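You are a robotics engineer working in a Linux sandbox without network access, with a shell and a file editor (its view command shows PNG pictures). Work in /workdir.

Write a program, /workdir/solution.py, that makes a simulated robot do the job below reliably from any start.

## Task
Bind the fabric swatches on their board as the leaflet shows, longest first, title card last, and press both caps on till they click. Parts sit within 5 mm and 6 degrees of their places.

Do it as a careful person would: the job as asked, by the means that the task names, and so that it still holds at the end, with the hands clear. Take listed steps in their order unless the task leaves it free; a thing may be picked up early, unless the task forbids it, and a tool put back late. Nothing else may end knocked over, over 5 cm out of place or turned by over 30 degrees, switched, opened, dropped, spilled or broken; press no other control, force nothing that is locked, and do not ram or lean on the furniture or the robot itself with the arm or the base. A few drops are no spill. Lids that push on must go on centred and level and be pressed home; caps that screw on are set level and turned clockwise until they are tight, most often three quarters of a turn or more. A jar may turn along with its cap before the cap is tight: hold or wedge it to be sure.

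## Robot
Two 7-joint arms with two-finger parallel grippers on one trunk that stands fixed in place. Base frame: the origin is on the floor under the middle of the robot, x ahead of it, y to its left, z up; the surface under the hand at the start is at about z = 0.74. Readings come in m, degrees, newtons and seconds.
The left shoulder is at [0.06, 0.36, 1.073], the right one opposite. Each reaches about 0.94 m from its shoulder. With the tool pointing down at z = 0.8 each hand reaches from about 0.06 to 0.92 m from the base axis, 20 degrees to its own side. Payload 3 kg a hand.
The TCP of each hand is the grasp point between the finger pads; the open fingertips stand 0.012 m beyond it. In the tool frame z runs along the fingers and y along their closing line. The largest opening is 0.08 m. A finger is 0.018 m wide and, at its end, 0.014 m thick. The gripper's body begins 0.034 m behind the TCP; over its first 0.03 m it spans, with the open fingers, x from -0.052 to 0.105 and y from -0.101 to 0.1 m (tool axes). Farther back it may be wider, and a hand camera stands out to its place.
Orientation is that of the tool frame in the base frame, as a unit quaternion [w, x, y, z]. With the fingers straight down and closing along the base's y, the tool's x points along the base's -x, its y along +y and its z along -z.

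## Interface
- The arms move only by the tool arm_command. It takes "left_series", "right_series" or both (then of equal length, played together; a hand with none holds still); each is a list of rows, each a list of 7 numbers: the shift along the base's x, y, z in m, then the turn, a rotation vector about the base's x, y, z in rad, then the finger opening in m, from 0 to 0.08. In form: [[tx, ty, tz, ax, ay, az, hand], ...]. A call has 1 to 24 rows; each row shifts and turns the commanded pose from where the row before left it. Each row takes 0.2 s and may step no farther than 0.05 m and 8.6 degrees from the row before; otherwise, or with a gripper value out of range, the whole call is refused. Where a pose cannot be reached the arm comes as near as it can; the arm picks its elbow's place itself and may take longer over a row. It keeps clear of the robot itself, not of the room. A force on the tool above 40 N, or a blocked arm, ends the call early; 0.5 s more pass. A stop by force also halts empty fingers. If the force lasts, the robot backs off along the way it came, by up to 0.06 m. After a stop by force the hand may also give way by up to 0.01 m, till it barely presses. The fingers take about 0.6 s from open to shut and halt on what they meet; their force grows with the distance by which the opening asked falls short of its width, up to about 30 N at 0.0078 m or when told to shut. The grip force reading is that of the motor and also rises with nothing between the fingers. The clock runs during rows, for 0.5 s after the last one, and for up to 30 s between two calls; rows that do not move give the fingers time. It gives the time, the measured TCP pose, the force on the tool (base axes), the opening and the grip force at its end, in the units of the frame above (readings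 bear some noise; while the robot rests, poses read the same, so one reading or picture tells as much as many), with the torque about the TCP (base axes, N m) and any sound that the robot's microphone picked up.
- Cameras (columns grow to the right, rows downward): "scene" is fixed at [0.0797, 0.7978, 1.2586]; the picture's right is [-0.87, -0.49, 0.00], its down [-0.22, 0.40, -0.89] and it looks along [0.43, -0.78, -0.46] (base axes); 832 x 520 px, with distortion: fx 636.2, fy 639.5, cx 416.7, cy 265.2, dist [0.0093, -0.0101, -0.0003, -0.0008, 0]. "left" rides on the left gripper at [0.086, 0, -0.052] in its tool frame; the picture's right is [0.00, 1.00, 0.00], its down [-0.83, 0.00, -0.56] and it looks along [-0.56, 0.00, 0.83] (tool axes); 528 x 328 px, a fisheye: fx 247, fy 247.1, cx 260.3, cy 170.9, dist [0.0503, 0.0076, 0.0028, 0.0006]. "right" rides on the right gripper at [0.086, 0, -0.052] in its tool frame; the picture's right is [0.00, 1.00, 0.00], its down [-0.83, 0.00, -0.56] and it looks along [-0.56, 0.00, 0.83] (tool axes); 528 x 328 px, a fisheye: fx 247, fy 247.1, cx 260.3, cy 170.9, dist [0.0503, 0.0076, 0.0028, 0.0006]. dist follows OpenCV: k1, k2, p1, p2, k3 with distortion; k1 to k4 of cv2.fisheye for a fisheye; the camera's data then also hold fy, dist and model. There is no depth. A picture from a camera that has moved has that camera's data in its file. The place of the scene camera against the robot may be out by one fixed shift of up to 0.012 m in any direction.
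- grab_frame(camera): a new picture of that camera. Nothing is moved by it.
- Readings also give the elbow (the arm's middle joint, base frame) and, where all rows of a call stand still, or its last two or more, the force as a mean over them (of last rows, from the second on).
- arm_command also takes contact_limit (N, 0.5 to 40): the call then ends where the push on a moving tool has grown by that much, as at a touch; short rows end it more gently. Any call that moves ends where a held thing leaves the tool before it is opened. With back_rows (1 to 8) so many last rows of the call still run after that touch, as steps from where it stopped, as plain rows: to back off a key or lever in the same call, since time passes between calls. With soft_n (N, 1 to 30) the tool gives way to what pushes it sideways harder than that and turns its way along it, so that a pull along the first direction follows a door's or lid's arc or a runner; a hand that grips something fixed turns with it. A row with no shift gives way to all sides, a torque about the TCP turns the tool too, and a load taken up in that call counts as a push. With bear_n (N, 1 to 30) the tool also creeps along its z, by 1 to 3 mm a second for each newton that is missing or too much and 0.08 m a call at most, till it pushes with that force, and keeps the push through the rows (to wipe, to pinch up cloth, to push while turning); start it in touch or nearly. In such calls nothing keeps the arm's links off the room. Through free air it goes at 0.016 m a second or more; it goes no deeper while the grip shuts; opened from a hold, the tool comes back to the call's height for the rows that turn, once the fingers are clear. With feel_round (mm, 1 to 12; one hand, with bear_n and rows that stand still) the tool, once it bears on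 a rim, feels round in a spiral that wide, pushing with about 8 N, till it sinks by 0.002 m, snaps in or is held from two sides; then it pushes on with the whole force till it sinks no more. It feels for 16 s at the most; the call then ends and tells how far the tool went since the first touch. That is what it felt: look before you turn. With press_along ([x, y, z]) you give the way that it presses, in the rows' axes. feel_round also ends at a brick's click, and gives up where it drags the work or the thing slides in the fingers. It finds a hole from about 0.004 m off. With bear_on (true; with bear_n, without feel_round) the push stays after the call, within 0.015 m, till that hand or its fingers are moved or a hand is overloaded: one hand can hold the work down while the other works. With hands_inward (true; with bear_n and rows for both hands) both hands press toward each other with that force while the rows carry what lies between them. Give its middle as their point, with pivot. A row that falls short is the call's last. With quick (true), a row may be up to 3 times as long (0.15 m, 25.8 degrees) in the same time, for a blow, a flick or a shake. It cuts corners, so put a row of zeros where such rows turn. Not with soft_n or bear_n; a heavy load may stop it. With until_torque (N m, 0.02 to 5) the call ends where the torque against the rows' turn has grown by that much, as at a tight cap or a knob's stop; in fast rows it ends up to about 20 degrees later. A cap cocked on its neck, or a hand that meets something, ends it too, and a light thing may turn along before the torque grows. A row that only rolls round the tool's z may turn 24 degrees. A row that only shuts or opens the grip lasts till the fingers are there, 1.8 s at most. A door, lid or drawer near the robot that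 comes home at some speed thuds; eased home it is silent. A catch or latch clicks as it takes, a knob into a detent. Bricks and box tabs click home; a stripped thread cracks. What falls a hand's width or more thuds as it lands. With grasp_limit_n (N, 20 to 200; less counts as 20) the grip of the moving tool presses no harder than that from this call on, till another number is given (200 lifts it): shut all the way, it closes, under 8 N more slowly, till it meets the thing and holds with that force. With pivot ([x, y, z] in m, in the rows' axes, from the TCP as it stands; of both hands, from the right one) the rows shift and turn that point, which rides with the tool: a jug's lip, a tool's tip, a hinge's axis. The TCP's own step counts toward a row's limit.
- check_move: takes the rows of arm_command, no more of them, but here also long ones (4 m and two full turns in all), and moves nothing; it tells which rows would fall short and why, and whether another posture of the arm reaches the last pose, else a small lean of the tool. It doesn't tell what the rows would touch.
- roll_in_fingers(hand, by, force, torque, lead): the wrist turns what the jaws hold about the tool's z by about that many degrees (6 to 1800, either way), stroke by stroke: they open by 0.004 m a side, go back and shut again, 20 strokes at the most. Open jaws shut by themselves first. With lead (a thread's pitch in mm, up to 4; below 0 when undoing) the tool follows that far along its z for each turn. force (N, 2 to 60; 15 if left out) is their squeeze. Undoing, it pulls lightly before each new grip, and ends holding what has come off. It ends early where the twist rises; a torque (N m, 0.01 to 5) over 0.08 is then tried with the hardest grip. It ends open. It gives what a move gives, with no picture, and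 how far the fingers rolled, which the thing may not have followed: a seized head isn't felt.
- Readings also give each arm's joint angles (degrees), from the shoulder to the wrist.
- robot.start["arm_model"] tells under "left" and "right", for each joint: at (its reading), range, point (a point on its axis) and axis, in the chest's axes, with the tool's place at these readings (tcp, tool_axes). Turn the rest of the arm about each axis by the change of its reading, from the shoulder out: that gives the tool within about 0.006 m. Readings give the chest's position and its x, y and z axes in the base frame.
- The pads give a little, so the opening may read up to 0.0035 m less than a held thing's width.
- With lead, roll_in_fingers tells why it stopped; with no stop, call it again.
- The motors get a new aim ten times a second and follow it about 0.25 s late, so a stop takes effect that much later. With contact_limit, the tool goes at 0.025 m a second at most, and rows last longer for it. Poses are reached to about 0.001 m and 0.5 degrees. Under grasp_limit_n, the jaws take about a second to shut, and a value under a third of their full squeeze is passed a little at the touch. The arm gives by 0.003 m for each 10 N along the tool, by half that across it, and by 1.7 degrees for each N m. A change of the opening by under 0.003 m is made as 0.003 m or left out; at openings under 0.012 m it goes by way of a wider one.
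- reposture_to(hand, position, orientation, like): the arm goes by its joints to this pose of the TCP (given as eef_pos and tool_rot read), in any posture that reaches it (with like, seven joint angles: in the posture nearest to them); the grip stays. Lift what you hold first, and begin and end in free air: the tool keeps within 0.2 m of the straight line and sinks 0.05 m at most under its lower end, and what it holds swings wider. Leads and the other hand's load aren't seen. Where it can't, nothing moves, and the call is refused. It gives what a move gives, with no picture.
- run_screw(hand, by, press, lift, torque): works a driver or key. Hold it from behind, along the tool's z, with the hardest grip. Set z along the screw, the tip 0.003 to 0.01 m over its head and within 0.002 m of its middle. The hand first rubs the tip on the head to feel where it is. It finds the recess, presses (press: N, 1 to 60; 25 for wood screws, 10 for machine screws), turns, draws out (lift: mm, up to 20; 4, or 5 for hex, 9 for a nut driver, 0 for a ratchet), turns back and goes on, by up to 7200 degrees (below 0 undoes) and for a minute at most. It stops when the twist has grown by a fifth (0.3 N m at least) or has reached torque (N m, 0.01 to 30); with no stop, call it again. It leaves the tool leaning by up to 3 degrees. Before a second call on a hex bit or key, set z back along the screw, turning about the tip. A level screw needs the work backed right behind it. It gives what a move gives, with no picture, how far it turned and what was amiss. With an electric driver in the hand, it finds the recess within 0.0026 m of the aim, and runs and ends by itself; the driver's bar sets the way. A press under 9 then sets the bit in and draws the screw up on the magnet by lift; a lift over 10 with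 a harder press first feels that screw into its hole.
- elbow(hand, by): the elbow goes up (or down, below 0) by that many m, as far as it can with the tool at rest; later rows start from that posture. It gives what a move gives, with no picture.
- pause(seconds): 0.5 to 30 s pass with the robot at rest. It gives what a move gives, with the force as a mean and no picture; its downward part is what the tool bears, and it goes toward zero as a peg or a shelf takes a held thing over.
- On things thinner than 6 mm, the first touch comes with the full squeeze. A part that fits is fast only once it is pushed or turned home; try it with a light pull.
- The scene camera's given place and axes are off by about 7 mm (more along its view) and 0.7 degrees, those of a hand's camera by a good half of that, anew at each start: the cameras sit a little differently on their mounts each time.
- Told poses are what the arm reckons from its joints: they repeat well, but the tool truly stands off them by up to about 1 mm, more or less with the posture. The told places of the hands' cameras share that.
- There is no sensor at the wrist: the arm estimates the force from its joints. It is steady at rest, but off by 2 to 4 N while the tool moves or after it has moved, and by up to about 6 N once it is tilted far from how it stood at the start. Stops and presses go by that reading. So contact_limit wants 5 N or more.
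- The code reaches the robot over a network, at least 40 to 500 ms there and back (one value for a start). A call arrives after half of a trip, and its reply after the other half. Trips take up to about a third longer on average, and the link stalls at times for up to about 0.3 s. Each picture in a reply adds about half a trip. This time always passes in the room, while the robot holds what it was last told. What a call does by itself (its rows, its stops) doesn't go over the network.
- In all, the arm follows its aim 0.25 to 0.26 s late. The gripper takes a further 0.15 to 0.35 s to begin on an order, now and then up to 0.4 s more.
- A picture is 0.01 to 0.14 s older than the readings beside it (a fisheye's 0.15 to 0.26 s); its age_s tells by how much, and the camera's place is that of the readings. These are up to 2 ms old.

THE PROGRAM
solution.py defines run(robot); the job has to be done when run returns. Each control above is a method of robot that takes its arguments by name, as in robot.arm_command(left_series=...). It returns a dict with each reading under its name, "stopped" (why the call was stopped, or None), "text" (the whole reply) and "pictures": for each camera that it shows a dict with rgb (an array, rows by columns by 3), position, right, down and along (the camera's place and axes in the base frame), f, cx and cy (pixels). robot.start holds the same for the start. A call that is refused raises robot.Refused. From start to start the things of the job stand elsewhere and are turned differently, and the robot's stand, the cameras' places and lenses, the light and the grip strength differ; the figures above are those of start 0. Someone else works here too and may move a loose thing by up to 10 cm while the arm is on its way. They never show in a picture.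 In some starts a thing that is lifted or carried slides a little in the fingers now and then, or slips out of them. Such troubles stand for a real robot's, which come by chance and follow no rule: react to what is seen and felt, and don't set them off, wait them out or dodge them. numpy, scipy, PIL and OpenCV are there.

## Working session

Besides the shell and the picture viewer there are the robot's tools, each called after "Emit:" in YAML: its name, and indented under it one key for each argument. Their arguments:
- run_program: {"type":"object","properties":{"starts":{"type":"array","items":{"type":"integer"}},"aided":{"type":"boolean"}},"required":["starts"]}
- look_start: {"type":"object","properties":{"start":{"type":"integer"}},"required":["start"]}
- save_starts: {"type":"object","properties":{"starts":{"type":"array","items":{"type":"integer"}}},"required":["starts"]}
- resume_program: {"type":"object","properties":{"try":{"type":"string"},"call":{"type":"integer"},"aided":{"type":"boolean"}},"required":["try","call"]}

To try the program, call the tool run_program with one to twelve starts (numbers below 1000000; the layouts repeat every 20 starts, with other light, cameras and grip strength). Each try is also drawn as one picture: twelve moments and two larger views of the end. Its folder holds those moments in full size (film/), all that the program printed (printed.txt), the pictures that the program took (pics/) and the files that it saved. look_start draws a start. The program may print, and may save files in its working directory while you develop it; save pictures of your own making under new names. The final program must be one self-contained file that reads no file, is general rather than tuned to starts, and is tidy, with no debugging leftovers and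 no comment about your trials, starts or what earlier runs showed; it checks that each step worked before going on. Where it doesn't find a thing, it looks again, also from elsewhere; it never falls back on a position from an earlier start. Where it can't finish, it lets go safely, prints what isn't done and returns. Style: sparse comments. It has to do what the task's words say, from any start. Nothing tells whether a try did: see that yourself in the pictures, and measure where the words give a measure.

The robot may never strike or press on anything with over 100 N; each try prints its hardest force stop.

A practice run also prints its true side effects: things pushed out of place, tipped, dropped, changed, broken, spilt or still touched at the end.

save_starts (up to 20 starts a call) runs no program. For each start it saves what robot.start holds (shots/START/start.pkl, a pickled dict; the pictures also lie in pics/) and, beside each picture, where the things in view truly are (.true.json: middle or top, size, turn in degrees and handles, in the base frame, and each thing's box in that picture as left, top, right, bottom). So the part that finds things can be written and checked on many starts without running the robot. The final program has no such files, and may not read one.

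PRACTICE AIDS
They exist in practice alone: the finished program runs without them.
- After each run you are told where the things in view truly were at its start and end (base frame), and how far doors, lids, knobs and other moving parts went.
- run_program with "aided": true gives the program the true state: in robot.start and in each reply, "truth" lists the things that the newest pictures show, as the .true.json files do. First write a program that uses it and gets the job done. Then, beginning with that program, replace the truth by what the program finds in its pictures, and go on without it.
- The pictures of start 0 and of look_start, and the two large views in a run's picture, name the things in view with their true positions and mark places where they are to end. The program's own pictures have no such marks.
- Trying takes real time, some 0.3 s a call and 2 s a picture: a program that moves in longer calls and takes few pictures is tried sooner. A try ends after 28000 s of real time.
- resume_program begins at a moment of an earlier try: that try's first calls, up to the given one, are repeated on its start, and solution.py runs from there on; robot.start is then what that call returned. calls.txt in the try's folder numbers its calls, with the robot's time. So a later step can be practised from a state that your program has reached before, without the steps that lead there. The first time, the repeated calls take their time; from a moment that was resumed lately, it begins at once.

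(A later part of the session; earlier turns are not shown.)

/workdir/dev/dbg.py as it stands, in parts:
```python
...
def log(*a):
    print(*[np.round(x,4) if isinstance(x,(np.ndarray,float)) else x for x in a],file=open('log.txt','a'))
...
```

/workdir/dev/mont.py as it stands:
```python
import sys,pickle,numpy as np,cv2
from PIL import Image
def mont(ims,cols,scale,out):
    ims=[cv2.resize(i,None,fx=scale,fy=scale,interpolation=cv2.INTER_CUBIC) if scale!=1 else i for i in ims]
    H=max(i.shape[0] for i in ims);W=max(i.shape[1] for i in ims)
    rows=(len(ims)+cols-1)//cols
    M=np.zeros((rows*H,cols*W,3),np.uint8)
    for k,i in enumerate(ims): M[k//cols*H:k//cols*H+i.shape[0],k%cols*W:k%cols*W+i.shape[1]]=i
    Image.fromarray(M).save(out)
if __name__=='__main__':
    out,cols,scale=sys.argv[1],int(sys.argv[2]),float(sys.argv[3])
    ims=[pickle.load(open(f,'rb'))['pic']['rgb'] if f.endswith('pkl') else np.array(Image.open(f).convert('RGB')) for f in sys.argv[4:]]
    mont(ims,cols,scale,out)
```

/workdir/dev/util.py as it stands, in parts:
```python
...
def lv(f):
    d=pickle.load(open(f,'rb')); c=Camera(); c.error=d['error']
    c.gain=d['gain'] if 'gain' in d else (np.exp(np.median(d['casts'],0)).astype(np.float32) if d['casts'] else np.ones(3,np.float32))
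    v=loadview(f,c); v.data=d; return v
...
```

```bash
cd /workdir; cat dev/p7_job.py
```

```text
# ---------------------------------------------------------------- the job

class Stuck(Exception):
    pass


def tool_pose(held, place, axes):
    """Pose of the hand that puts a held card (tool frame) at the given pose."""
    tool = axes @ held.axes.T
    return place - tool @ held.place, tool


def outline_points(x0, x1, half_width, z, step=6 * MM):
    xs, ys = np.linspace(x0, x1, int((x1 - x0) / step) + 2), np.linspace(-half_width, half_width, int(2 * half_width / step) + 2)
    return lattice(xs, ys, z)


def column_points(top, radius):
    angles = np.arange(0, 2 * np.pi, np.pi / 8)
    rim = radius * np.stack([np.cos(angles), np.sin(angles), 0 * angles], 1)
    return (top + rim - np.arange(0, top[2] - TABLE, 6 * MM)[:, None, None] * UP).reshape(-1, 3)


class Scene:
    """Where the things were last seen, and how far the work has got."""

    def __init__(self):
        self.cards, self.tints, self.rests = [], [], []
        self.board, self.bound = None, 0
        self.caps, self.capped = [], []

    def obstacles(self, card=None, cap=None):
        board, parts = self.board, []
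        for other in self.cards[self.bound:]:
            if other is not card:
                parts.append(other.points(outline_points(MARGIN - other.length, MARGIN, WIDTH / 2, [-THICK, 0])))
        for rest in self.rests:
            if card is None or abs(card.place[2] - ON_REST) > 2 * MM:
                parts.append(rest.points(outline_points(-0.055, 0.055, 0.014, [-THICK])))
                parts.append(rest.points(outline_points(-0.01, 0.01, 0.044, [SPINE_TOP - ON_REST])))
        parts.append(board.points(outline_points(BOARD_END - BOARD_L, BOARD_END, BOARD_W / 2, [BOARD_TOP])))
        for i in range(self.bound):
            parts.append(board.points(outline_points(MARGIN - LENGTHS[i], MARGIN, WIDTH / 2, [stack_top(i + 1)])))
        parts += [column_points(tip, POST_R) for tip in board.tips]
        parts += [column_points(top, CAP_R) for top in self.caps if top is not cap]
        parts += [column_points(at_height(board.tips[i], CAP_HOME), CAP_R) for i in self.capped]
        return np.vstack(parts)

    def backdrop(self, y):
        """The leaning leaflet, taken to stand right behind the farthest thing."""
        ends = [card.corners() for card in self.cards] + [top[None] + [CAP_R, 0, 0] for top in self.caps]
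        ends.append(self.board.points(lattice([BOARD_END - BOARD_L, BOARD_END], [-BOARD_W / 2, BOARD_W / 2])))
        self.far = max(getattr(self, "far", 0), np.vstack(ends)[:, 0].max())
        points = lattice([self.far + 12 * MM], y + np.arange(-0.2, 0.2, 0.01), np.arange(TABLE, TABLE + 0.26, 0.008))
        points[:, 0] += 0.5 * (points[:, 2] - TABLE)
        return points

    def which(self, card):
        """Index of a card that was seen again."""
        if card.title:
            return TITLE
        return int(np.argmin([np.linalg.norm(card.tint - tint) for tint in self.tints[:TITLE]]))

    def note_cards(self, view):
        """Updates the loose cards that show in the picture and returns their indices."""
        best = {}
        for card in find_cards(view):
            index = self.which(card)
            if index >= self.bound and np.linalg.norm(card.tint - self.tints[index]) < 0.25:
                card.length = LENGTHS[index]
                if index not in best or card.support > best[index].support:
                    best[index] = card
        for index, card in best.items():
            self.cards[index] = come_to_rest(view, card)
        return set(best)

    def is_loose(self, top):
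        local = (top - self.board.place) @ turn(self.board.yaw)
        return not (BOARD_END - BOARD_L < local[0] < BOARD_END + 5 * MM and abs(local[1]) < BOARD_W / 2 + 5 * MM)

    def note_caps(self, view):
        """The loose caps that show in the picture; they replace those that should have shown."""
        seen = [top for top in find_caps(view) if self.is_loose(top)]
        unseen = [top for top in self.caps if all(apart(top, new) > CAP_R for new in seen)
                  and not (view.sees(column_points(top, 2 * CAP_R)).all() and view.grain(top) < MM)]
        self.caps = (seen + unseen)[:max(len(seen), 2 - len(self.capped))]
        return seen


def come_to_rest(view, card):
    """The card with its tilt, or level at the height of the rest or the table where it lies so."""
    free = fit_card(view, card.moved(card.place, card.axes), level=False)
    if free.tilt > 4 and free.support > card.support + 0.05 and view.grain(card.place) < 0.8 * MM:
        return free
    for z in (ON_REST, TABLE + THICK):
        if abs(card.place[2] - z) < 5.5 * MM * min(view.grain(card.place) / MM + 0.1, 1):
            return card.moved(view.hit(view.project(card.place), z), card.axes)
    return card


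def rank_cards(sightings):
    """The cards in binding order with their tints, or None if some are missing."""
    groups = []
    for card in sorted(sightings, key=lambda card: card.grain):
        near = [g for g in groups if apart(g[0].level, card.level) < 0.02 and np.linalg.norm(g[0].tint - card.tint) < 0.25]
        near[0].append(card) if near else groups.append([card])
    cost = np.ones((len(LENGTHS), len(groups)))
    for j, group in enumerate(groups):
        lengths = [card.length for card in group if card.length]
        if group[0].title:
            cost[TITLE, j] = 0.01 * group[0].grain
        elif lengths:
            cost[:TITLE, j] = abs(LENGTHS[:TITLE] - np.median(lengths))
    rows, cols = linear_sum_assignment(cost ** 2)
    if len(rows) < len(LENGTHS) or cost[rows, cols].max() > 9 * MM:
        return None
    cards = [Card(groups[j][0].level, groups[j][0].axes, LENGTHS[i], i == TITLE) for i, j in zip(rows, cols)]
    tints = [np.median([card.tint for card in groups[j]], 0) for j in cols]
    if min(np.linalg.norm(a - b) for i, a in enumerate(tints[:TITLE]) for b in tints[:i]) < 0.05:
        return None
    return cards, tints


class Job:
    def __init__(self, robot):
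        self.hands = [Hand(robot, "left"), Hand(robot, "right")]
        self.scene = Scene()

    def make_room(self, hand):
        for other in self.hands:
            if other is not hand:
                other.park()
        if hand.wound_up:
            hand.park(straighten=True)

    # ------------------------------------------------------------ looking

    def overview(self, hand, x, y, z=0.93):
        hand.travel([x, y, z], posture(180, 0))
        return hand.look()

    def calibrate(self, hand, views):
        """Looks at one card from several sides to learn how the camera sits on the hand."""
        cards = [card for view in views for card in cards_on_rests(view)]
        if not cards:
            return False
        card = min(cards, key=lambda card: apart(card.level, [0.65, 0.25 * hand.side]))
        for yaw, lean, back, z in ((180, 0, -0.03, 0.0), (90, 10, 0.03, 0.0), (10, 20, 0.06, 0.03), (10, 20, 0.0, 0.0)):
            yaw *= hand.side
            tcp = at_height(card.level, CARRY + z - 0.01) - back * turn(yaw)[:, 0] - [0.03 * (lean == 10), 0, 0]
            hand.travel([min(tcp[0], 0.74), *tcp[1:]], posture(yaw, lean))
            views.append(hand.look())
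        for _ in range(2):
            hand.camera.sightings = group_sightings(views)
            miss = hand.camera.calibrate()
        sides = [np.ptp([hand.winding(view.axes) for view, _, _ in group]) for group in hand.camera.sightings]
        return miss < 1.5 * MM and max(sides, default=0) > 80

    def survey(self):
        scene, views = self.scene, []
        for hand in self.hands:
            if hand is not self.hands[0]:
                self.make_room(hand)
            for _ in range(3):
                own = [self.overview(hand, x, y * hand.side) for x, y in ((0.46, 0.1), (0.46, 0.34), (0.64, 0.32), (0.63, 0.08))]
                for view in own:
                    hand.camera.learn_cast(view)
                if self.calibrate(hand, own):
                    break
            views += own
        more = [(hand, x, y * hand.side) for hand in self.hands[::-1]
                for x, y in ((0.42, 0.03), (0.54, 0.18), (0.5, 0.44), (0.7, 0.42), (0.72, 0.2), (0.56, 0.0))]
        sightings, caps = [], []
        while True:
            for view in views:
                sightings += cards_on_rests(view)
                caps += find_caps(view)
                board = find_board(view, 0)
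                if board and (not scene.board or board.grain < 1.3 * scene.board.grain):
                    scene.board = board
            ranked = rank_cards(sightings)
            if ranked and scene.board:
                break
            if not more:
                raise Stuck("the board was not found" if ranked else "not all of the cards were found")
            hand, x, y = more.pop(0)
            self.make_room(hand)
            views = [self.overview(hand, x, y, 0.9)]
        scene.cards, scene.tints = ranked
        for top in sorted(caps, key=lambda top: -sum(apart(top, other) < 5 * MM for other in caps)):
            if len(scene.caps) < 2 and scene.is_loose(top) and all(apart(top, other) > CAP_R for other in scene.caps):
                scene.caps.append(top)
        scene.rests = [card.moved(card.points([MARGIN - card.length / 2, 0, 0]), card.axes) for card in scene.cards]

    def views_around(self, near, holder=None):
        """Pictures from above a place, then from all round it, then from all over the table."""
        close = [near[:2] + np.array(step) for step in ((0, 0), (-0.08, 0.07), (-0.08, -0.07), (0.06, -0.07), (0.06, 0.07))]
        wide = sorted(lattice([0.44, 0.57, 0.7], [-0.4, -0.24, -0.08, 0.08, 0.24, 0.4]), key=lambda spot: apart(spot, near))
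        for spot in close + wide:
            hand = holder or self.hands[int(spot[1] < 0)]
            axes = hand.axes if holder else posture(180, 0)
            tcp = at_height(spot, 0.9) - (0.11 * turn(hand.winding(axes))[:, 0] if holder else 0)
            tcp[0] = np.clip(tcp[0], 0.42, 0.72)
            while hand.slack((tcp, axes)) < 0.015 and apart(tcp, hand.shoulder) > 0.6:
                tcp[:2] += 0.02 * (hand.shoulder - tcp)[:2]
            self.make_room(hand)
            hand.travel(tcp, axes)
            yield hand.look()

    def seek_card(self, index, near):
        if not any(index in self.scene.note_cards(view) for view in self.views_around(near)):
            raise Stuck(f"card {index + 1} was not found again")

    def seek_board(self, holder=None):
        for view in self.views_around(self.scene.board.place, holder):
            board = find_board(view, self.scene.bound, self.scene.capped)
            if board:
                self.scene.board = board
                return
        raise Stuck("the board was not found again")

    # ------------------------------------------------------------ cards

    def board_poses(self, held):
        """Where the hand looks at the posts, hovers over them and lets go of the held card."""
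        board, level = self.scene.board, turn(self.scene.board.yaw)
        spots = [[-0.032, 0, POST_TOP + THICK + 0.02], [0, 0, POST_TOP + THICK + 3 * MM], [0, 0, stack_top(self.scene.bound + 1) + MM]]
        look, hover, low = (tool_pose(held, board.points(spot), level) for spot in spots)
        low[0][2] = max(low[0][2], stack_top(self.scene.bound) + finger_depth(low[1]) + MM)
        return look, hover, low

    def board_room(self, hand, held):
        """Spare reach and clearance with which the hand can thread the held card."""
        poses = self.board_poses(held)
        scene = self.scene
        around = np.vstack([column_points(tip, POST_R) for tip in scene.board.tips] + [scene.backdrop(scene.board.place[1])])
        return min(hand.slack(pose) for pose in poses), clearance(poses[2], 0.068, around)

    def plan_card(self, card):
        """The hand and the hold that suit both where the card lies and the board."""
        around = np.vstack([self.scene.obstacles(card=card), self.scene.backdrop(card.place[1])])
        around = around[np.linalg.norm(around - card.place, axis=1) < 0.22]
        plans = []
        for lean in (20, 27, 34, 41, 12, 4, -4, -12):
            for back in np.array([35, 29, 42, 49, 56, 66, 80]) * MM:
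                if back > card.length - MARGIN - 8 * MM:
                    continue
                grip = card.axes @ posture(0, lean)
                over_spine = card.place[2] > ON_REST - 2 * MM and abs(back + 3 * MM + MARGIN - card.length / 2) < 17 * MM
                floor = SPINE_TOP if over_spine else TABLE
                lift = max(2 * MM, floor + 0.7 * MM + finger_depth(grip) - card.points([-back, 0, 0])[2])
                pick = card.points([-back, 0, lift]), grip
                held = card.moved(posture(0, lean).T @ [back, 0, -lift], posture(0, lean).T)
                opening, gap = max(((o, clearance(pick, o, around)) for o in (0.072, 0.066, 0.062)),
                                   key=lambda choice: min(choice[1], 4 * MM))
                for hand in self.hands:
                    reach, room = self.board_room(hand, held)
                    reach, room = min(reach, hand.slack(pick), hand.slack((at_height(pick[0], CARRY), grip))), min(room, gap)
                    cost = (abs(lean - 20) / 30 + abs(back - 35 * MM) / 0.03 + lift / (1.5 * MM) - hand.side * card.place[1]
                            + 2 * ramp(-reach, -0.035, 0) + 3 * ramp(-room, -5 * MM, 0) + 3 * (room < 0) - min(room, 0) / MM)
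                    if reach > 2 * MM and room > -4 * MM:
                        plans.append((cost, hand, held, opening))
        for _, hand, held, opening in sorted(plans, key=lambda plan: plan[0])[:1]:
            return hand, held, opening
        return None

    def pick_card(self, index):
        """Takes the card by its edges; returns the hand and the card in its frame, or None to try anew."""
        scene = self.scene
        card = scene.cards[index]
        plan = self.plan_card(card)
        if not plan:
            raise Stuck(f"card {index + 1} is out of reach")
        hand, held, opening = plan
        self.make_room(hand)
        hand.grip = opening
        tcp, axes = tool_pose(held, card.place, card.axes)
        hand.travel(at_height(tcp, CARRY - 0.01), axes)
        for above in (0.028, 0.0):
            view = hand.look()
            scene.note_caps(view)
            if index not in scene.note_cards(view):
                self.seek_card(index, card.place)
                return None
            old, card = card, scene.cards[index]
            if np.linalg.norm(card.place - old.place) > 8 * MM or np.linalg.norm(card.axes - old.axes) > 0.15:
                return None
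            tcp, axes = tool_pose(held, card.place, card.axes)
            tcp[2] = max(tcp[2], TABLE + finger_depth(axes) + 0.5 * MM)
            if not hand.move(tcp + above * UP, axes, contact_limit=9) and np.linalg.norm(hand.tcp - tcp) > 2.5 * MM:
                return None
        hand.set_grip(0.0, grasp_limit_n=20)
        if abs(hand.opening - WIDTH) > 4 * MM:
            hand.set_grip(opening)
            return None
        held = card.moved((card.place - hand.tcp) @ hand.axes, hand.axes.T @ card.axes)
        hand.move(at_height(hand.tcp, CARRY))
        return hand, held

    def regard(self, hand, held):
        """A new picture, and the held card as it sits in the fingers now (None if it is gone)."""
        view = hand.look()
        if abs(hand.opening - WIDTH) > 6 * MM:
            return view, None
        last = held.moved(hand.tcp + hand.axes @ held.place, hand.axes @ held.axes)
        best = fit_card(view, last.moved(last.place, last.axes), level=False)
        if best.support < 0.75:
            for pitch in (0, -8, 8, -18, 18, -30, 30):
                for slide in lattice([0, -4 * MM, 4 * MM, -9 * MM, 9 * MM], [0], [0, -4 * MM]):
                    swing = spin(last.axes[:, 1] * np.radians(pitch))
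                    guess = last.moved(hand.tcp + swing @ (last.points(slide) - hand.tcp), swing @ last.axes)
                    best = max(best, fit_card(view, guess, level=False), key=lambda card: card.support)
                if best.support > 0.85:
                    break
        if best.support < 0.55:
            return view, held
        view.hide(best.corners(1.5 * MM))
        return view, held.moved((best.place - hand.tcp) @ hand.axes, hand.axes.T @ best.axes)

    def thread_card(self, hand, held):
        """Lowers the held card over the posts; tells whether it is let go on them."""
        scene = self.scene
        _, held = self.regard(hand, held)
        for _ in range(8):
            if not held:
                return False
            hand.travel(*self.board_poses(held)[0])
            view, held = self.regard(hand, held)
            if not held:
                return False
            old, board = scene.board, find_board(view, scene.bound)
            if not board:
                self.seek_board(hand)
                continue
            scene.board = board
            if apart(board.place, old.place) > 0.012 or abs(wrap(board.yaw - old.yaw)) > 8:
                continue
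            for _ in range(3):
                _, hover, low = self.board_poses(held)
                there = hand.move(hover[0] + 3 * MM * UP, hover[1]) and hand.settle(*hover, held.place)
                before, (view, held) = held, self.regard(hand, held)
                steady = held and np.linalg.norm(held.place - before.place) < 0.9 * MM
                if steady or not held or not there:
                    break
            if not steady or not there or rim_match(view, board, scene.bound) < 0.2:
                continue
            hand.move(at_height(hand.tcp, low[0][2]), step=5 * MM, contact_limit=7)
            view, held = self.regard(hand, held)
            if not held:
                return False
            if (hand.tcp + hand.axes @ held.place)[2] < POST_TOP + 1.5 * MM and rim_match(view, board, scene.bound) > 0:
                if hand.reply["stopped"]:
                    hand.shift(MM * UP)
                hand.set_grip(0.068)
                return True
            hand.move(at_height(hand.tcp, hover[0][2] + 0.01))
        raise Stuck("a card would not go over the posts")

    def card_is_home(self, hand):
        scene = self.scene
        hand.move(at_height(hand.tcp, CARRY - 0.01))
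        view = hand.look()
        board = find_board(view, scene.bound + 1) or scene.board
        home = at_height(board.place, stack_top(scene.bound + 1))
        card = fit_card(view, scene.cards[scene.bound].moved(home, turn(board.yaw)), level=False)
        scene.board = board
        return card.support > 0.55 and np.linalg.norm(card.place - home) < 3 * MM and card.tilt < 4

    def bind_card(self):
        index = self.scene.bound
        for _ in range(12):
            picked = self.pick_card(index)
            if not picked:
                continue
            hand, held = picked
            if self.thread_card(hand, held) and self.card_is_home(hand):
                self.scene.bound += 1
                return
            hand.set_grip(0.072)
            self.seek_card(index, hand.tcp)
        raise Stuck(f"card {index + 1} could not be put on the posts")

    # ------------------------------------------------------------ caps

    def best_heading(self, hand, tcp, lean, opening, around):
        """The cost and the tool axes of the best way to stand at tcp and to look at it from behind."""
        around = around[np.linalg.norm(around - tcp, axis=1) < 0.2]
        options = []
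        for yaw in range(-180, 180, 10):
            axes = posture(yaw, lean)
            reach = min(hand.slack((tcp, axes)), hand.slack((peek_from(tcp, axes), axes)))
            room = clearance((tcp, axes), opening, around)
            if reach > 2 * MM and room > -MM:
                roll = hand.side * (hand.winding(axes) - heading(tcp - hand.shoulder))
                options.append((2 * ramp(-reach, -0.035, 0) + 4 * ramp(-room, -6 * MM, 0) + abs(roll - 30) / 300, yaw))
        cost, yaw = min(options, default=(np.inf, 0))
        return cost, posture(yaw, lean)

    def post_heading(self, hand, post, lean):
        scene = self.scene
        other = scene.board.tips[1 - post]
        beside = column_points(at_height(other, CAP_HOME), CAP_R) if scene.capped else column_points(other, POST_R)
        tcp = at_height(scene.board.tips[post], CAP_HOME - CAP_H + finger_depth(posture(0, lean)))
        return self.best_heading(hand, tcp, lean, 0.025, np.vstack([beside, scene.backdrop(tcp[1])]))

    def plan_cap(self, top, post):
        around = np.vstack([self.scene.obstacles(cap=top), self.scene.backdrop(top[1])])
        plans = []
        for lean in (5, 14, 23, 32):
            tcp = at_height(top, top[2] - CAP_H + finger_depth(posture(0, lean)) + 0.7 * MM)
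            for hand in self.hands:
                rest = self.post_heading(hand, post, lean)[0] + lean / 25 - hand.side * top[1]
                for opening in (0.034, 0.025):
                    cost, axes = self.best_heading(hand, tcp, lean, opening, around)
                    plans.append((rest + cost + (opening < 0.03), hand, lean, opening, tcp[2], axes))
        cost, *plan = min(plans, key=lambda plan: plan[0])
        return plan if np.isfinite(cost) else None

    def pick_cap(self, post):
        """Takes a loose cap; returns the hand, its lean and the cap's top in its frame, or None to try anew."""
        scene = self.scene
        if not scene.caps and not any(scene.note_caps(view) for view in self.views_around(self.last_cap)):
            raise Stuck("a cap was not found")
        top = self.last_cap = min(scene.caps, key=lambda top: apart(top, scene.board.place))
        plan = self.plan_cap(top, post)
        if not plan:
            raise Stuck("a cap is out of reach")
        hand, lean, opening, z, axes = plan
        self.make_room(hand)
        hand.grip = opening
        hand.travel(peek_from(top, axes), axes)
        for above in (0.025, 0.0):
            seen = [new for new in scene.note_caps(hand.look()) if apart(new, top) < 8 * MM]
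            if not seen:
                scene.caps = [other for other in scene.caps if other is not top]
                return None
            top = seen[0]
            if above:
                hand.move(at_height(top, hand.tcp[2]), axes)
            if not hand.move(at_height(top, z + above), axes, contact_limit=9) and hand.tcp[2] > z + 2.5 * MM:
                return None
        hand.set_grip(0.0, grasp_limit_n=25)
        top, share = fit_cap(hand.look(), at_height(hand.tcp, top[2]))
        if abs(hand.opening - 2 * CAP_R) > 3 * MM or share < 0.4 or apart(top, hand.tcp) > 4 * MM:
            hand.set_grip(opening)
            return None
        scene.caps = [other for other in scene.caps if apart(other, top) > CAP_R]
        held = (top - hand.tcp) @ hand.axes
        hand.move(at_height(hand.tcp, CARRY))
        return hand, lean, held

    def regard_cap(self, hand, held):
        """A new picture, and the cap's top as it sits in the fingers now (None if it is gone)."""
        view = hand.look()
        if abs(hand.opening - 2 * CAP_R) > 4 * MM:
            return view, None
        last = hand.tcp + hand.axes @ held
        fits = [fit_cap(view, last - sunk * MM * UP) for sunk in (0, 3, 6)]
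        top, share = max(fits, key=lambda fit: fit[1])
        if share < 0.4:
            return view, held
        top = view.hit(view.project(top - CAP_H / 2 * UP), last[2] - CAP_H / 2) + CAP_H / 2 * UP
        away = (last - view.place) * [1, 1, 0]
        outward = (top - last) @ away / (away @ away)
        if outward * np.linalg.norm(away) < -1.2 * MM:
            top = top - outward * away + outward * (view.place[2] - last[2] + CAP_H / 2) * UP
        return view, (top - hand.tcp) @ hand.axes

    def set_cap(self, hand, lean, held, post):
        """Sets the held cap on the post and pushes it down; tells whether it is let go there."""
        scene, misses = self.scene, 0
        for _ in range(12):
            axes = self.post_heading(hand, post, lean)[1]
            hand.travel(peek_from(scene.board.tips[post], axes), axes)
            view, held = self.regard_cap(hand, held)
            if held is None:
                return False
            old, board = scene.board, find_board(view, scene.bound, scene.capped)
            if not board:
                self.seek_board(hand)
                continue
            scene.board = board
            if apart(board.place, old.place) > 0.012 or abs(wrap(board.yaw - old.yaw)) > 8:
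                continue
            guess = np.array([(0, 0), (1.5, 0), (-1.5, 0), (3, 0), (-3, 0), (0, 1.5), (0, -1.5)][misses % 7] + (0,)) * MM
            aim = board.tips[post] + (CAP_H + 3 * MM) * UP + turn(hand.winding(axes)) @ guess
            for _ in range(3):
                there = hand.move(aim - axes @ held + 3 * MM * UP, axes) and hand.settle(aim - axes @ held, axes, held)
                before, (view, held) = held, self.regard_cap(hand, held)
                steady = held is not None and np.linalg.norm(held - before) < 0.8 * MM
                if steady or held is None or not there:
                    break
            if held is None:
                return False
            if not steady or not there or rim_match(view, board, scene.bound) < 0.2:
                continue
            hand.shift((CAP_HOME + 2 * MM - aim[2]) * UP, step=3 * MM, contact_limit=7)
            if (hand.tcp + hand.axes @ held)[2] < CAP_HOME + 4.5 * MM:
                hand.heard = ""
                hand.shift(-0.014 * UP, step=3 * MM, contact_limit=14)
                if (hand.tcp + hand.axes @ held)[2] > CAP_HOME - 6 * MM:
                    hand.set_grip(0.025)
                    return True
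            misses += 1
        raise Stuck("a cap would not go on its post")

    def cap_is_home(self, hand, post):
        """Checks that the cap sits on its post, and presses it from above until it clicks."""
        scene, axes = self.scene, hand.axes
        for force in (15, 25, 33, 0):
            hand.grip = 0.025
            hand.travel(peek_from(scene.board.tips[post], axes), axes)
            board = find_board(hand.look(), scene.bound, scene.capped + [post])
            if "snap" in hand.heard or "click" in hand.heard:
                scene.board = board or scene.board
                return True
            if not board:
                return False
            scene.board, hand.grip = board, 0.0
            tcp = at_height(board.tips[post], CAP_HOME) - 0.012 * axes[:, 2]
            if force and hand.move(at_height(tcp, hand.tcp[2]), axes):
                hand.move(tcp - 0.025 * UP, step=5 * MM, contact_limit=force)
                hand.shift(0.015 * UP)
        raise Stuck("a cap did not click")

    def fit_cap_on(self, post):
        self.last_cap = self.scene.board.place
        for _ in range(12):
            picked = self.pick_cap(post)
            if not picked:
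                continue
            hand, lean, held = picked
            if self.set_cap(hand, lean, held, post) and self.cap_is_home(hand, post):
                self.scene.capped.append(post)
                return
            self.last_cap = hand.tcp
            hand.set_grip(0.034)
        raise Stuck("a cap could not be put on its post")


def peek_from(point, axes):
    """Where the TCP stands for the camera to look down on the point from a little ahead of it."""
    camera = axes @ [0.086, 0, -0.052]
    return at_height(point - camera + 0.02 * turn(heading(axes[:, 1]) + 90)[:, 0], CARRY - 0.005)


def cards_on_rests(view):
    cards = find_cards(view)
    for card in cards:
        card.level = view.hit(view.project(card.place), ON_REST)
    return cards


def group_sightings(views):
    groups = []
    for view in views:
        for card in cards_on_rests(view):
            sighting = view, view.project(card.points(HOLES)), 0.25 * card.grain
            near = [group for place, group in groups if apart(place, card.level) < 0.025]
            near[0].append(sighting) if near else groups.append((card.level, [sighting]))
    return [group for _, group in groups]


def run(robot):
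    job = Job(robot)
    try:
        job.survey()
        while job.scene.bound < len(LENGTHS):
            job.bind_card()
        for post in (0, 1):
            job.fit_cap_on(post)
        print("Done: all cards are bound and both caps clicked.")
    except Stuck as trouble:
        print(f"Not done: {trouble}; {job.scene.bound} cards and {len(job.scene.capped)} caps are on.")
    for hand in job.hands:
        hand.park()
```

```bash
cd /workdir; cat dev/dbg.py dev/util.py dev/rep.py dev/mk.sh dev/x5.py; ls runs | tail -20
```

```text
import pickle
def log(*a):
    print(*[np.round(x,4) if isinstance(x,(np.ndarray,float)) else x for x in a],file=open('log.txt','a'))
_play=Hand.play
def play(self,rows,**o):
    r=_play(self,rows,**o); L=self.reply; h=self.name
    snd=[l for l in L['text'].split('\n') if 'sound' in l.lower() or 'hear' in l.lower() or 'click' in l.lower()]
    log('  play',h[0],len(rows),o,'->',L[h+'_eef_pos'],'hd %.1f'%self.winding(self.axes),'F',L[h+'_wrist_force'],'T',L[h+'_torque'],'op',L[h+'_opening'],L[h+'_finger_force'],'t',L['t'],(L['stopped'] or '')[:110],snd or '',[l[:160] for l in L['text'].split('\n') if 'out of reach' in l] or '',[round(x) for x in L[h+'_joint angles']])
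    return r
Hand.play=play
COUNT=[0]
def look(self,name=''):
    r=self.robot.grab_frame(camera=self.name); self._listen(r)
    d={k:v for k,v in self.reply.items() if k!='pictures'}
    d['pic']=r['pictures'][self.name]; d['cam']=self.name; d['truth']=r.get('truth'); d['error']=self.camera.error.copy(); d['gain']=self.camera.gain.copy()
    f='v%03d%s.pkl'%(COUNT[0],name); COUNT[0]+=1
    pickle.dump(d,open(f,'wb')); log('  look',f)
    v=View(d['pic'],self.camera,self.tcp,self.axes,self.opening); v.truth=d['truth']; v.name=f
    return v
Hand.look=look
def trace(cls,name,show=None):
    f=getattr(cls,name)
    def g(self,*a,**k):
        r=f(self,*a,**k)
        log(name.upper(),show(self,r,*a,**k) if show else r)
        return r
    setattr(cls,name,g)
def r1(x): return np.round(np.asarray(x,float),1).tolist()
def showheld(h):
    if not h: return None
    lean=np.degrees(np.arcsin(np.clip(h.axes[2,0],-1,1)))
    return 'pos',r1(-h.place@h.axes*1000),'lean %.1f'%lean,'roll %.1f'%np.degrees(h.axes[1,2]),'yaw %.1f'%np.degrees(h.axes[1,0])
trace(Job,'calibrate',lambda s,r,h,v:(h.name,r,np.round(np.degrees(h.camera.error[:3]),2).tolist(),r1(h.camera.error[3:]*1000)))
trace(Job,'plan_card',lambda s,r,c:r and (s.scene.bound,r[0].name,showheld(r[1]),r[2],r1(c.place*1000),r1(c.yaw),r1(c.tilt)))
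trace(Job,'regard',lambda s,r,*a:showheld(r[1]))
trace(Job,'pick_card',lambda s,r,i:bool(r))
trace(Job,'thread_card'); trace(Job,'card_is_home'); trace(Job,'seek_card'); trace(Job,'seek_board')
trace(Hand,'park',lambda s,r,**k:(s.name,k,[round(x) for x in s.reply[s.name+'_joint angles']]))
_fb=find_board
def find_board(v,c,k=()):
    b=_fb(v,c,k); log('  board',b and (r1(b.place*1000),r1(b.yaw),r1(apart(*b.tips)*1000),r1(rim_match(v,b,c)))); return b
trace(Job,'plan_cap',lambda s,r,t,p:r and (p,r[0].name,r[1],r[2],r1(r[0].winding(r[4])),r1(t*1000)))
trace(Job,'pick_cap',lambda s,r,p:r and r1(r[2]*1000))
trace(Job,'regard_cap',lambda s,r,h,held:None if r[1] is None else r1(h.axes@r[1]@turn(h.winding(h.axes))*1000))
trace(Job,'set_cap'); trace(Job,'cap_is_home')
_run=run
def run(robot):
    import traceback
    try: _run(robot)
    except Exception:
        log(traceback.format_exc()); raise
import sys,glob,pickle,os,json,time
import numpy as np
sys.path.insert(0,'/workdir/dev')
from mont import mont
src=''.join(open(f).read() for f in sorted(glob.glob('/workdir/dev/p[0-9]_*.py')))
open('/tmp/sol.py','w').write(src)
sys.path.insert(0,'/tmp')
from sol import *
def loadview(f,cam):
    d=pickle.load(open(f,'rb')); h=d['cam']; q=d[h+'_tool_rot']
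    v=View(d['pic'],cam,np.array(d[h+'_eef_pos']),Rotation.from_quat([q[1],q[2],q[3],q[0]]).as_matrix(),d[h+'_opening'])
    v.truth=d.get('truth'); v.name=f
    return v
def truth(s):
    seen={}
    for c in ['scene','left','right']:
        for t in json.load(open(f'/workdir/shots/{s%20}/pics/000_{c}.true.json'))['things']:
            seen[(t['name'],tuple(t['centre']))]=t
    return list(seen.values())
def tcards(T):
    o=[]
    for t in T:
        if t['name'] in('fabric swatch','title card'):
            L=t['size'][1];y=t['yaw']+90
            o.append((L,np.array(t['centre'])+turn(y)[:,0]*(L/2-0.013),y))
    return o
SURV=[r for r in sorted(glob.glob('/workdir/runs/00[67]_start*')) if not r.endswith('start4')]
def lv(f):
    d=pickle.load(open(f,'rb')); c=Camera(); c.error=d['error']
    c.gain=d['gain'] if 'gain' in d else (np.exp(np.median(d['casts'],0)).astype(np.float32) if d['casts'] else np.ones(3,np.float32))
    v=loadview(f,c); v.data=d; return v
def zoom(v,centre,pts=(),half=40,k=6,gamma=0.7):
    c=np.round(v.project(np.array(centre))).astype(int)
    im=np.pad(v.rgb,((half,half),(half,half),(0,0)))[c[1]:c[1]+2*half,c[0]:c[0]+2*half]
    im=cv2.resize((255*(im/255)**gamma).astype(np.uint8),None,fx=k,fy=k,interpolation=cv2.INTER_CUBIC)
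    for P,col in zip(pts,[(255,0,0),(0,255,0),(0,0,255)]):
        for q in (v.project(np.array(P))-c+half+0.5)*k-0.5: cv2.circle(im,tuple(np.round(q).astype(int)),1,col,-1)
    return im
import sys,glob,os,re,pickle,numpy as np
from collections import Counter
for r in sorted(glob.glob(f'/workdir/runs/{sys.argv[1]}_start*'),key=lambda r:int(r.split('start')[1])):
    L=open(r+'/log.txt').read().split('\n') if os.path.exists(r+'/log.txt') else []
    P=open(r+'/printed.txt').read().strip().split('\n') if os.path.exists(r+'/printed.txt') else ['']
    c=Counter()
    for l in L:
        for k in ('PICK_CARD False','THREAD_CARD False','CARD_IS_HOME False','SEEK_CARD','SEEK_BOARD','PICK_CAP None','SET_CAP False','CAP_IS_HOME False','out of reach','straighten','board None','thud','left the','np.False_','Traceback'):
            if k in l and not (k=='board None' and not c['started']): c[k]+=1
        if l.startswith('PLAN_CARD'): c['started']=1
        if "'contact_limit': 7}" in l and 'stopped' in l: c['touch7']+=1
        if "'contact_limit': 9}" in l and 'stopped' in l: c['touch9']+=1
        if re.search(r"'contact_limit': (15|25|33)}",l): c['toppress']+=1
    c.pop('started',None)
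    print(os.path.basename(r),P[-1][:100],dict(c))
#!/bin/bash
# mk.sh extra files...: builds solution.py from the parts plus extras
cd /workdir/dev; cat p[0-9]_*.py "$@" > ../solution.py

def setup(robot):
    job=Job(robot)
    for h,e,g in zip(job.hands,[[-0.004003251111444145, 0.0017076086425111903, 0.0026939335188697604, -0.0003672774601229437, 0.0008994973074145985, 0.0050629296788998294], [-0.0031032381329699696, 0.002575163444525897, -3.4520583327659954e-05, 0.002023591960822622, -0.000773335353622413, -0.007358141687500452]],[[0.9302525520324707, 1.0, 1.0255645513534546], [1.0014723539352417, 1.0, 0.9881392121315002]]):
        h.camera.error=np.array(e); h.camera.gain=np.array(g,np.float32); h.grip=0.068
    job.scene.board=Board(np.array([0.7467595112474582, 0.00070580791593573, 0.802]),0.007343482782913621); job.scene.bound=8
    return job
def tr(v): return [(t['centre'],t['tilt']) for t in v.truth if t['name']=='brass cap']
def run(robot):
    job=setup(robot); h=job.hands[1]; sc=job.scene
    for k,(cap,hd,lean) in enumerate((([0.514,-0.043,0.756],0,10),([0.537,-0.001,0.756],-60,10))):
        cap=np.array(cap); ax=posture(0,lean); h.grip=0.04
        h.travel(at_height(cap-[0.025,0,0],0.80),ax); v=h.look('_capabove')
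        find_caps.info.clear(); caps=find_caps(v); log('CAPS',find_caps.info)
        cap=min(caps,key=lambda c:apart(c,cap))
        tcp=at_height(cap,TABLE+finger_depth(ax)+0.001)
        h.move(tcp+0.01*UP,ax); h.settle(tcp+0.006*UP,ax,np.zeros(3)); h.move(at_height(h.tcp,tcp[2]),contact_limit=8)
        h.set_grip(0.0,grasp_limit_n=25); v=h.look('_capshut')
        top,share=fit_cap(v,at_height(h.tcp,0.756)); log('SHUT',(top-h.tcp)*1000,share,fit_cap.extra*1000)
        rel=(top-h.tcp)@h.axes
        ax=posture(sc.board.yaw+hd,lean); tip=sc.board.tips[k]
        h.travel(at_height(tip-0.035*turn(sc.board.yaw+hd)[:,0],0.835),ax); v=h.look('_capback')
        top,share=fit_cap(v,h.tcp+h.axes@rel); log('HELD',(top-h.tcp)@turn(sc.board.yaw+hd)*1000,share,fit_cap.extra*1000,tr(v)); rel=(top-h.tcp)@h.axes
        if k==0: sc.board=find_board(v,8) or sc.board
        tip=sc.board.tips[k]
        tcp=tip+UP*(CAP_H+0.002)-ax@rel
        h.move(tcp+0.004*UP,ax); h.settle(tcp,ax,rel); v=h.look('_capover'); log(tr(v))
        f0=np.array(h.reply['right_wrist_force'])
        for i in range(16):
            ok=h.play([[0,0,-0.001,0,0,0,0.0]]+h.still(1))
            log('STEP bottom %.1f'%(((h.tcp+h.axes@rel)[2]-CAP_H)*1000),r1(np.array(h.reply['right_wrist_force'])-f0),[l for l in h.reply['text'].split('\n') if ':' not in l[:25] or 'sound' in l][:3])
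            if h.reply['right_wrist_force'][2]-f0[2]>25 or not ok: break
        v=h.look('_capdown'); log(tr(v))
        h.shift(0.001*UP); h.set_grip(0.028); h.shift(0.03*UP); v=h.look('_capafter'); log(tr(v))
        h.set_grip(0.0); ax=posture(sc.board.yaw+hd,0)
        h.move(at_height(tip,0.802+0.016+0.014),ax)
        f0=np.array(h.reply['right_wrist_force'])
        for i in range(24):
            ok=h.play([[0,0,-0.001,0,0,0,0.0]]+h.still(1))
            log('PRESS top %.1f'%((h.tcp[2]-0.012)*1000),r1(np.array(h.reply['right_wrist_force'])-f0),[l for l in h.reply['text'].split('\n') if ':' not in l[:25] or 'sound' in l][:3])
            if h.reply['right_wrist_force'][2]-f0[2]>32 or not ok: break
        h.move(at_height(tip,0.85)); h.set_grip(0.04); v=h.look('_cappressed'); log(tr(v))
    h.park()
006_start5
006_start6
006_start7
006_start8
006_start9
007_start12
007_start15
007_start16
007_start19
007_start4
008_start1
009_start1
010_start1
011_start1
012_start1
013_start1
014_start0
014_start2
014_start3
014_start4
```

```bash
cd /workdir; ls runs/014_start0 | head -100 | tr '\n' ' '; tail -n 40 runs/014_start0/log.txt | cut -c1-220
```

```text
calls.txt film film.png log.txt pics printed.txt solution.py v000.pkl v001.pkl v002.pkl v003.pkl v004.pkl v005.pkl v006.pkl v007.pkl v008.pkl v009.pkl v010.pkl v011.pkl v012.pkl v013.pkl v014.pkl v015.pkl v016.pkl v017.pkl v018.pkl v019.pkl v020.pkl v021.pkl v022.pkl v023.pkl v024.pkl v025.pkl v026.pkl v027.pkl v028.pkl v029.pkl v030.pkl v031.pkl v032.pkl v033.pkl v034.pkl v035.pkl v036.pkl v037.pkl v038.pkl v039.pkl v040.pkl v041.pkl v042.pkl v043.pkl v044.pkl v045.pkl v046.pkl v047.pkl v048.pkl v049.pkl v050.pkl v051.pkl v052.pkl v053.pkl v054.pkl v055.pkl   play r 1 {} -> [0.4624, -0.1262, 0.8114] hd -176.9 F [-1.6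, -1.3, -0.9] T [0.29, -0.21, -0.06] op 0.0555 17.9 t 209.9    [65, 30, -38, 125, 33, 59, 0]
  play r 1 {} -> [0.4625, -0.1263, 0.8113] hd -176.9 F [-1.5, -1.4, -1.0] T [0.28, -0.21, -0.09] op 0.0555 18.3 t 210.8    [65, 30, -38, 125, 33, 59, 0]
  play r 1 {} -> [0.4633, -0.1264, 0.8107] hd -176.9 F [-1.7, -1.5, -0.9] T [0.09, -0.24, -0.09] op 0.0555 17.8 t 211.6    [65, 30, -38, 125, 33, 59, 0]
  look v049.pkl
REGARD ('pos', [-67.9, -0.4, 0.9], 'lean 24.5', 'roll 0.1', 'yaw 0.0')
  play r 6 {} -> [0.4952, -0.1252, 0.828] hd -177.4 F [-1.6, -1.5, -0.2] T [0.17, -0.43, -0.01] op 0.0555 18.0 t 213.5    [63, 32, -39, 119, 32, 64, 0]
  look v050.pkl
REGARD ('pos', [-67.9, -0.3, 1.2], 'lean 24.3', 'roll -0.4', 'yaw -0.0')
  board ([395.2, -130.5, 802.0], -177.2, 32.2, 0.7)
  play r 3 {} -> [0.4632, -0.127, 0.814] hd -176.8 F [-3.2, -1.0, -0.8] T [0.03, -0.48, 0.1] op 0.0555 17.9 t 214.9    [65, 30, -38, 125, 32, 59, 1]
  play r 1 {} -> [0.4625, -0.1266, 0.8118] hd -177.4 F [-1.3, -0.2, 0.3] T [-0.11, -0.27, -0.04] op 0.0555 18.0 t 215.9    [65, 30, -38, 126, 33, 58, 1]
  play r 1 {} -> [0.4628, -0.1272, 0.811] hd -177.4 F [-2.3, -0.7, 0.6] T [0.12, -0.4, 0.03] op 0.0555 17.8 t 216.7    [65, 30, -38, 125, 33, 59, 1]
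  look v051.pkl
REGARD ('pos', [-68.0, -0.1, 1.0], 'lean 24.6', 'roll 0.2', 'yaw -0.1')
  play r 6 {} -> [0.4951, -0.1257, 0.8277] hd -177.3 F [-2.6, -1.0, 0.9] T [0.12, -0.33, -0.02] op 0.0555 17.4 t 218.7    [63, 32, -39, 119, 32, 64, 0]
  look v052.pkl
REGARD ('pos', [-68.0, -0.1, 1.3], 'lean 24.4', 'roll -0.5', 'yaw -0.0')
  board ([395.3, -130.1, 802.0], -177.4, 32.2, 0.7)
  play r 2 {} -> [0.4639, -0.1264, 0.8143] hd -177.3 F [-2.3, -2.1, -0.9] T [0.22, -0.35, -0.1] op 0.0555 17.9 t 219.9    [65, 30, -38, 125, 32, 59, 1]
  play r 1 {} -> [0.4631, -0.127, 0.812] hd -177.3 F [-1.6, -1.1, -0.4] T [0.16, -0.4, -0.05] op 0.0555 17.8 t 220.7    [65, 30, -38, 125, 33, 59, 1]
  look v053.pkl
REGARD ('pos', [-67.8, -0.1, 0.8], 'lean 24.8', 'roll -0.0', 'yaw -0.0')
  play r 6 {} -> [0.4945, -0.1264, 0.827] hd -177.3 F [-1.9, -2.0, 0.2] T [0.22, -0.37, -0.12] op 0.0555 17.3 t 222.7    [63, 32, -39, 119, 32, 64, 0]
  look v054.pkl
REGARD ('pos', [-67.8, 0.2, 1.1], 'lean 24.4', 'roll -0.6', 'yaw -0.0')
  board ([395.5, -130.1, 802.0], -176.9, 32.3, 0.7)
  play r 2 {} -> [0.4636, -0.1259, 0.8145] hd -177.2 F [-0.3, -0.6, 1.4] T [0.03, -0.23, 0.0] op 0.0555 17.9 t 223.9    [66, 30, -38, 125, 32, 60, 1]
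  play r 1 {} -> [0.4626, -0.1266, 0.8116] hd -177.2 F [-1.4, -0.7, 0.0] T [0.1, -0.19, -0.01] op 0.0555 17.8 t 224.7    [66, 30, -38, 125, 33, 59, 1]
  play r 1 {} -> [0.4642, -0.1268, 0.8104] hd -177.2 F [-2.6, -0.6, 0.6] T [0.02, -0.34, -0.03] op 0.0555 18.1 t 225.5    [65, 31, -38, 125, 33, 59, 0]
  play r 1 {} -> [0.4632, -0.1274, 0.8115] hd -177.2 F [-2.3, -1.0, -0.8] T [-0.05, -0.33, -0.05] op 0.0555 17.6 t 226.3    [65, 30, -38, 125, 33, 59, 1]
  play r 1 {} -> [0.4628, -0.1268, 0.8104] hd -177.2 F [-2.5, -1.4, -1.2] T [0.03, -0.33, -0.08] op 0.0555 18.0 t 227.1    [65, 30, -38, 125, 33, 59, 1]
  play r 1 {} -> [0.4629, -0.127, 0.8108] hd -177.2 F [-2.2, -1.2, -1.1] T [0.08, -0.33, 0.01] op 0.0555 17.7 t 227.9    [65, 30, -38, 125, 33, 59, 1]
  play r 1 {} -> [0.4629, -0.127, 0.8108] hd -177.2 F [-2.5, -1.6, -1.1] T [0.14, -0.35, -0.02] op 0.0555 17.2 t 228.7    [65, 30, -38, 125, 33, 59, 1]
  play r 1 {} -> [0.4638, -0.1264, 0.8117] hd -177.2 F [-2.2, -1.4, -1.0] T [0.19, -0.29, -0.17] op 0.0555 17.5 t 229.5    [65, 30, -38, 125, 33, 59, 1]
  play r 1 {} -> [0.4629, -0.127, 0.8104] hd -177.2 F [-2.2, -0.9, -0.6] T [0.08, -0.3, -0.05] op 0.0555 17.6 t 230.3    [65, 30, -38, 125, 33, 59, 1]
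  look v055.pkl
REGARD ('pos', [-67.8, -0.1, 0.9], 'lean 24.7', 'roll 0.2', 'yaw -0.0')
PARK ('left', {}, [2, 8, -10, 135, -1, 33, -152])
  play r 27 {} -> [0.5806, -0.4403, 0.9201] hd -35.2 F [-1.1, -0.6, 0.8] T [0.17, -0.24, 0.06] op 0.0555 18.1 t 237.3    [36, 11, -44, 135, 10, 33, -160]
PARK ('right', {}, [36, 11, -44, 135, 10, 33, -160])
```

```bash
cd /workdir; grep -n "PLAN_CARD" runs/014_start0/log.txt; cat > /tmp/a.py <<'E'
import sys; sys.path.insert(0,'/workdir/dev')
from util import *
ims=[]
for f in ['014_start0/v054','014_start0/v055']:
    v=lv(f'/workdir/runs/{f}.pkl'); ims.append(v.rgb.astype(np.uint8))
import glob
L=open('/workdir/runs/014_start2/log.txt').read().split('\n')
i=[k for k,l in enumerate(L) if l.startswith('PICK_CAP')][0]
print('\n'.join(l[:200] for l in L[i-12:i+16]))
fs=[l.split()[-1] for l in L[i:i+16] if 'look' in l]
for f in fs[:2]:
    ims.append(lv('/workdir/runs/014_start2/'+f).rgb.astype(np.uint8))
mont(ims,2,1.6,'/tmp/m.png')
E
python3 /tmp/a.py
```

```text
53:PLAN_CARD (0, 'right', ('pos', [-35.0, 0.0, 2.0], 'lean 20.0', 'roll -0.0', 'yaw 0.0'), 0.072, [742.2, -170.3, 756.0], 5.9, 0.0)
83:PLAN_CARD (1, 'left', ('pos', [-35.0, 0.0, 2.0], 'lean 20.0', 'roll -0.0', 'yaw 0.0'), 0.072, [574.9, 319.9, 756.0], 18.2, 0.0)
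120:PLAN_CARD (2, 'left', ('pos', [-35.0, 0.0, 2.0], 'lean 20.0', 'roll -0.0', 'yaw 0.0'), 0.072, [621.4, 150.6, 756.0], 18.2, 0.0)
156:PLAN_CARD (3, 'right', ('pos', [-66.0, 0.0, 2.0], 'lean 20.0', 'roll -0.0', 'yaw 0.0'), 0.072, [737.7, -347.2, 756.0], 5.9, 0.0)
PLAN_CAP (0, 'left', 5, 0.034, 0.0, [502.9, 96.7, 756.0])
  play r 20 {} -> [0.58, -0.4409, 0.9193] hd -34.7 F [-0.1, 0.5, -1.1] T [0.06, -0.12, -0.24] op 0.0686 0.0 t 359.6    [-27, 8, 19, 135, -9, 33, -147]
PARK ('right', {}, [-27, 8, 19, 135, -9, 33, -147])
  play l 14 {} -> [0.4417, 0.0972, 0.8343] hd 0.0 F [0.7, -1.2, 0.0] T [0.04, -0.03, 0.01] op 0.0346 0.1 t 363.2    [39, 12, -4, 147, -8, 16, -138]
  look v072.pkl
  play l 3 {} -> [0.5031, 0.097, 0.834] hd -0.0 F [0.3, 0.4, -0.1] T [-0.23, 0.08, -0.03] op 0.0346 0.1 t 365.3    [33, 18, -2, 137, -5, 21, -145]
  play l 3 {'contact_limit': 9} -> [0.5029, 0.0969, 0.7792] hd -0.0 F [0.7, -0.8, -0.4] T [-0.18, 0.13, -0.02] op 0.0346 0.0 t 368.5    [34, 27, -4, 135, -4, 14, -145]
  look v073.pkl
  play l 2 {'contact_limit': 9} -> [0.5029, 0.0973, 0.7532] hd -0.0 F [1.2, -1.4, -1.1] T [-0.06, 0.02, 0.19] op 0.0346 0.1 t 371.1    [34, 31, -3, 134, -4, 11, -144]
  play l 4 {'grasp_limit_n': 25} -> [0.5028, 0.0974, 0.753] hd -0.0 F [1.3, -1.4, -1.0] T [-0.07, 0.03, 0.19] op 0.0162 19.9 t 373.1    [34, 31, -3, 134, -4, 11, -144]
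  look v074.pkl
  play l 4 {} -> [0.5024, 0.0965, 0.8406] hd -0.0 F [1.5, -0.4, -0.9] T [-0.04, -0.01, -0.01] op 0.0162 19.8 t 375.3    [33, 17, -2, 137, -5, 21, -144]
PICK_CAP [-1.5, -0.4, -3.1]
  play l 9 {} -> [0.6519, 0.0458, 0.8346] hd 39.8 F [1.0, 0.2, -1.2] T [-0.02, 0.0, -0.1] op 0.0162 19.6 t 378.0    [38, 38, -10, 100, 2, 40, -112]
  look v075.pkl
REGARD_CAP [-1.2, -0.3, 3.0]
  board None
PARK ('right', {}, [-27, 8, 19, 135, -9, 33, -147])
  play l 6 {} -> [0.6145, -0.0019, 0.9004] hd 39.8 F [1.9, 0.1, -0.5] T [0.09, 0.14, -0.07] op 0.0162 20.2 t 380.6    [44, 31, -11, 102, 1, 46, -106]
  look v076.pkl
  board None
PARK ('right', {}, [-27, 8, 19, 135, -9, 33, -147])
  play l 5 {} -> [0.535, 0.0684, 0.8999] hd 39.8 F [1.8, -1.5, -1.0] T [0.15, 0.19, 0.1] op 0.0162 19.7 t 383.1    [44, 16, -12, 127, -3, 37, -105]
  look v077.pkl
  board None
PARK ('right', {}, [-27, 8, 19, 135, -9, 33, -147])
  play l 6 {} -> [0.5338, -0.0719, 0.8999] hd 39.8 F [1.1, -1.0, -0.7] T [0.05, 0.11, 0.07] op 0.0162 19.9 t 385.8    [51, 28, -8, 107, -2, 45, -95]
  look v078.pkl
```

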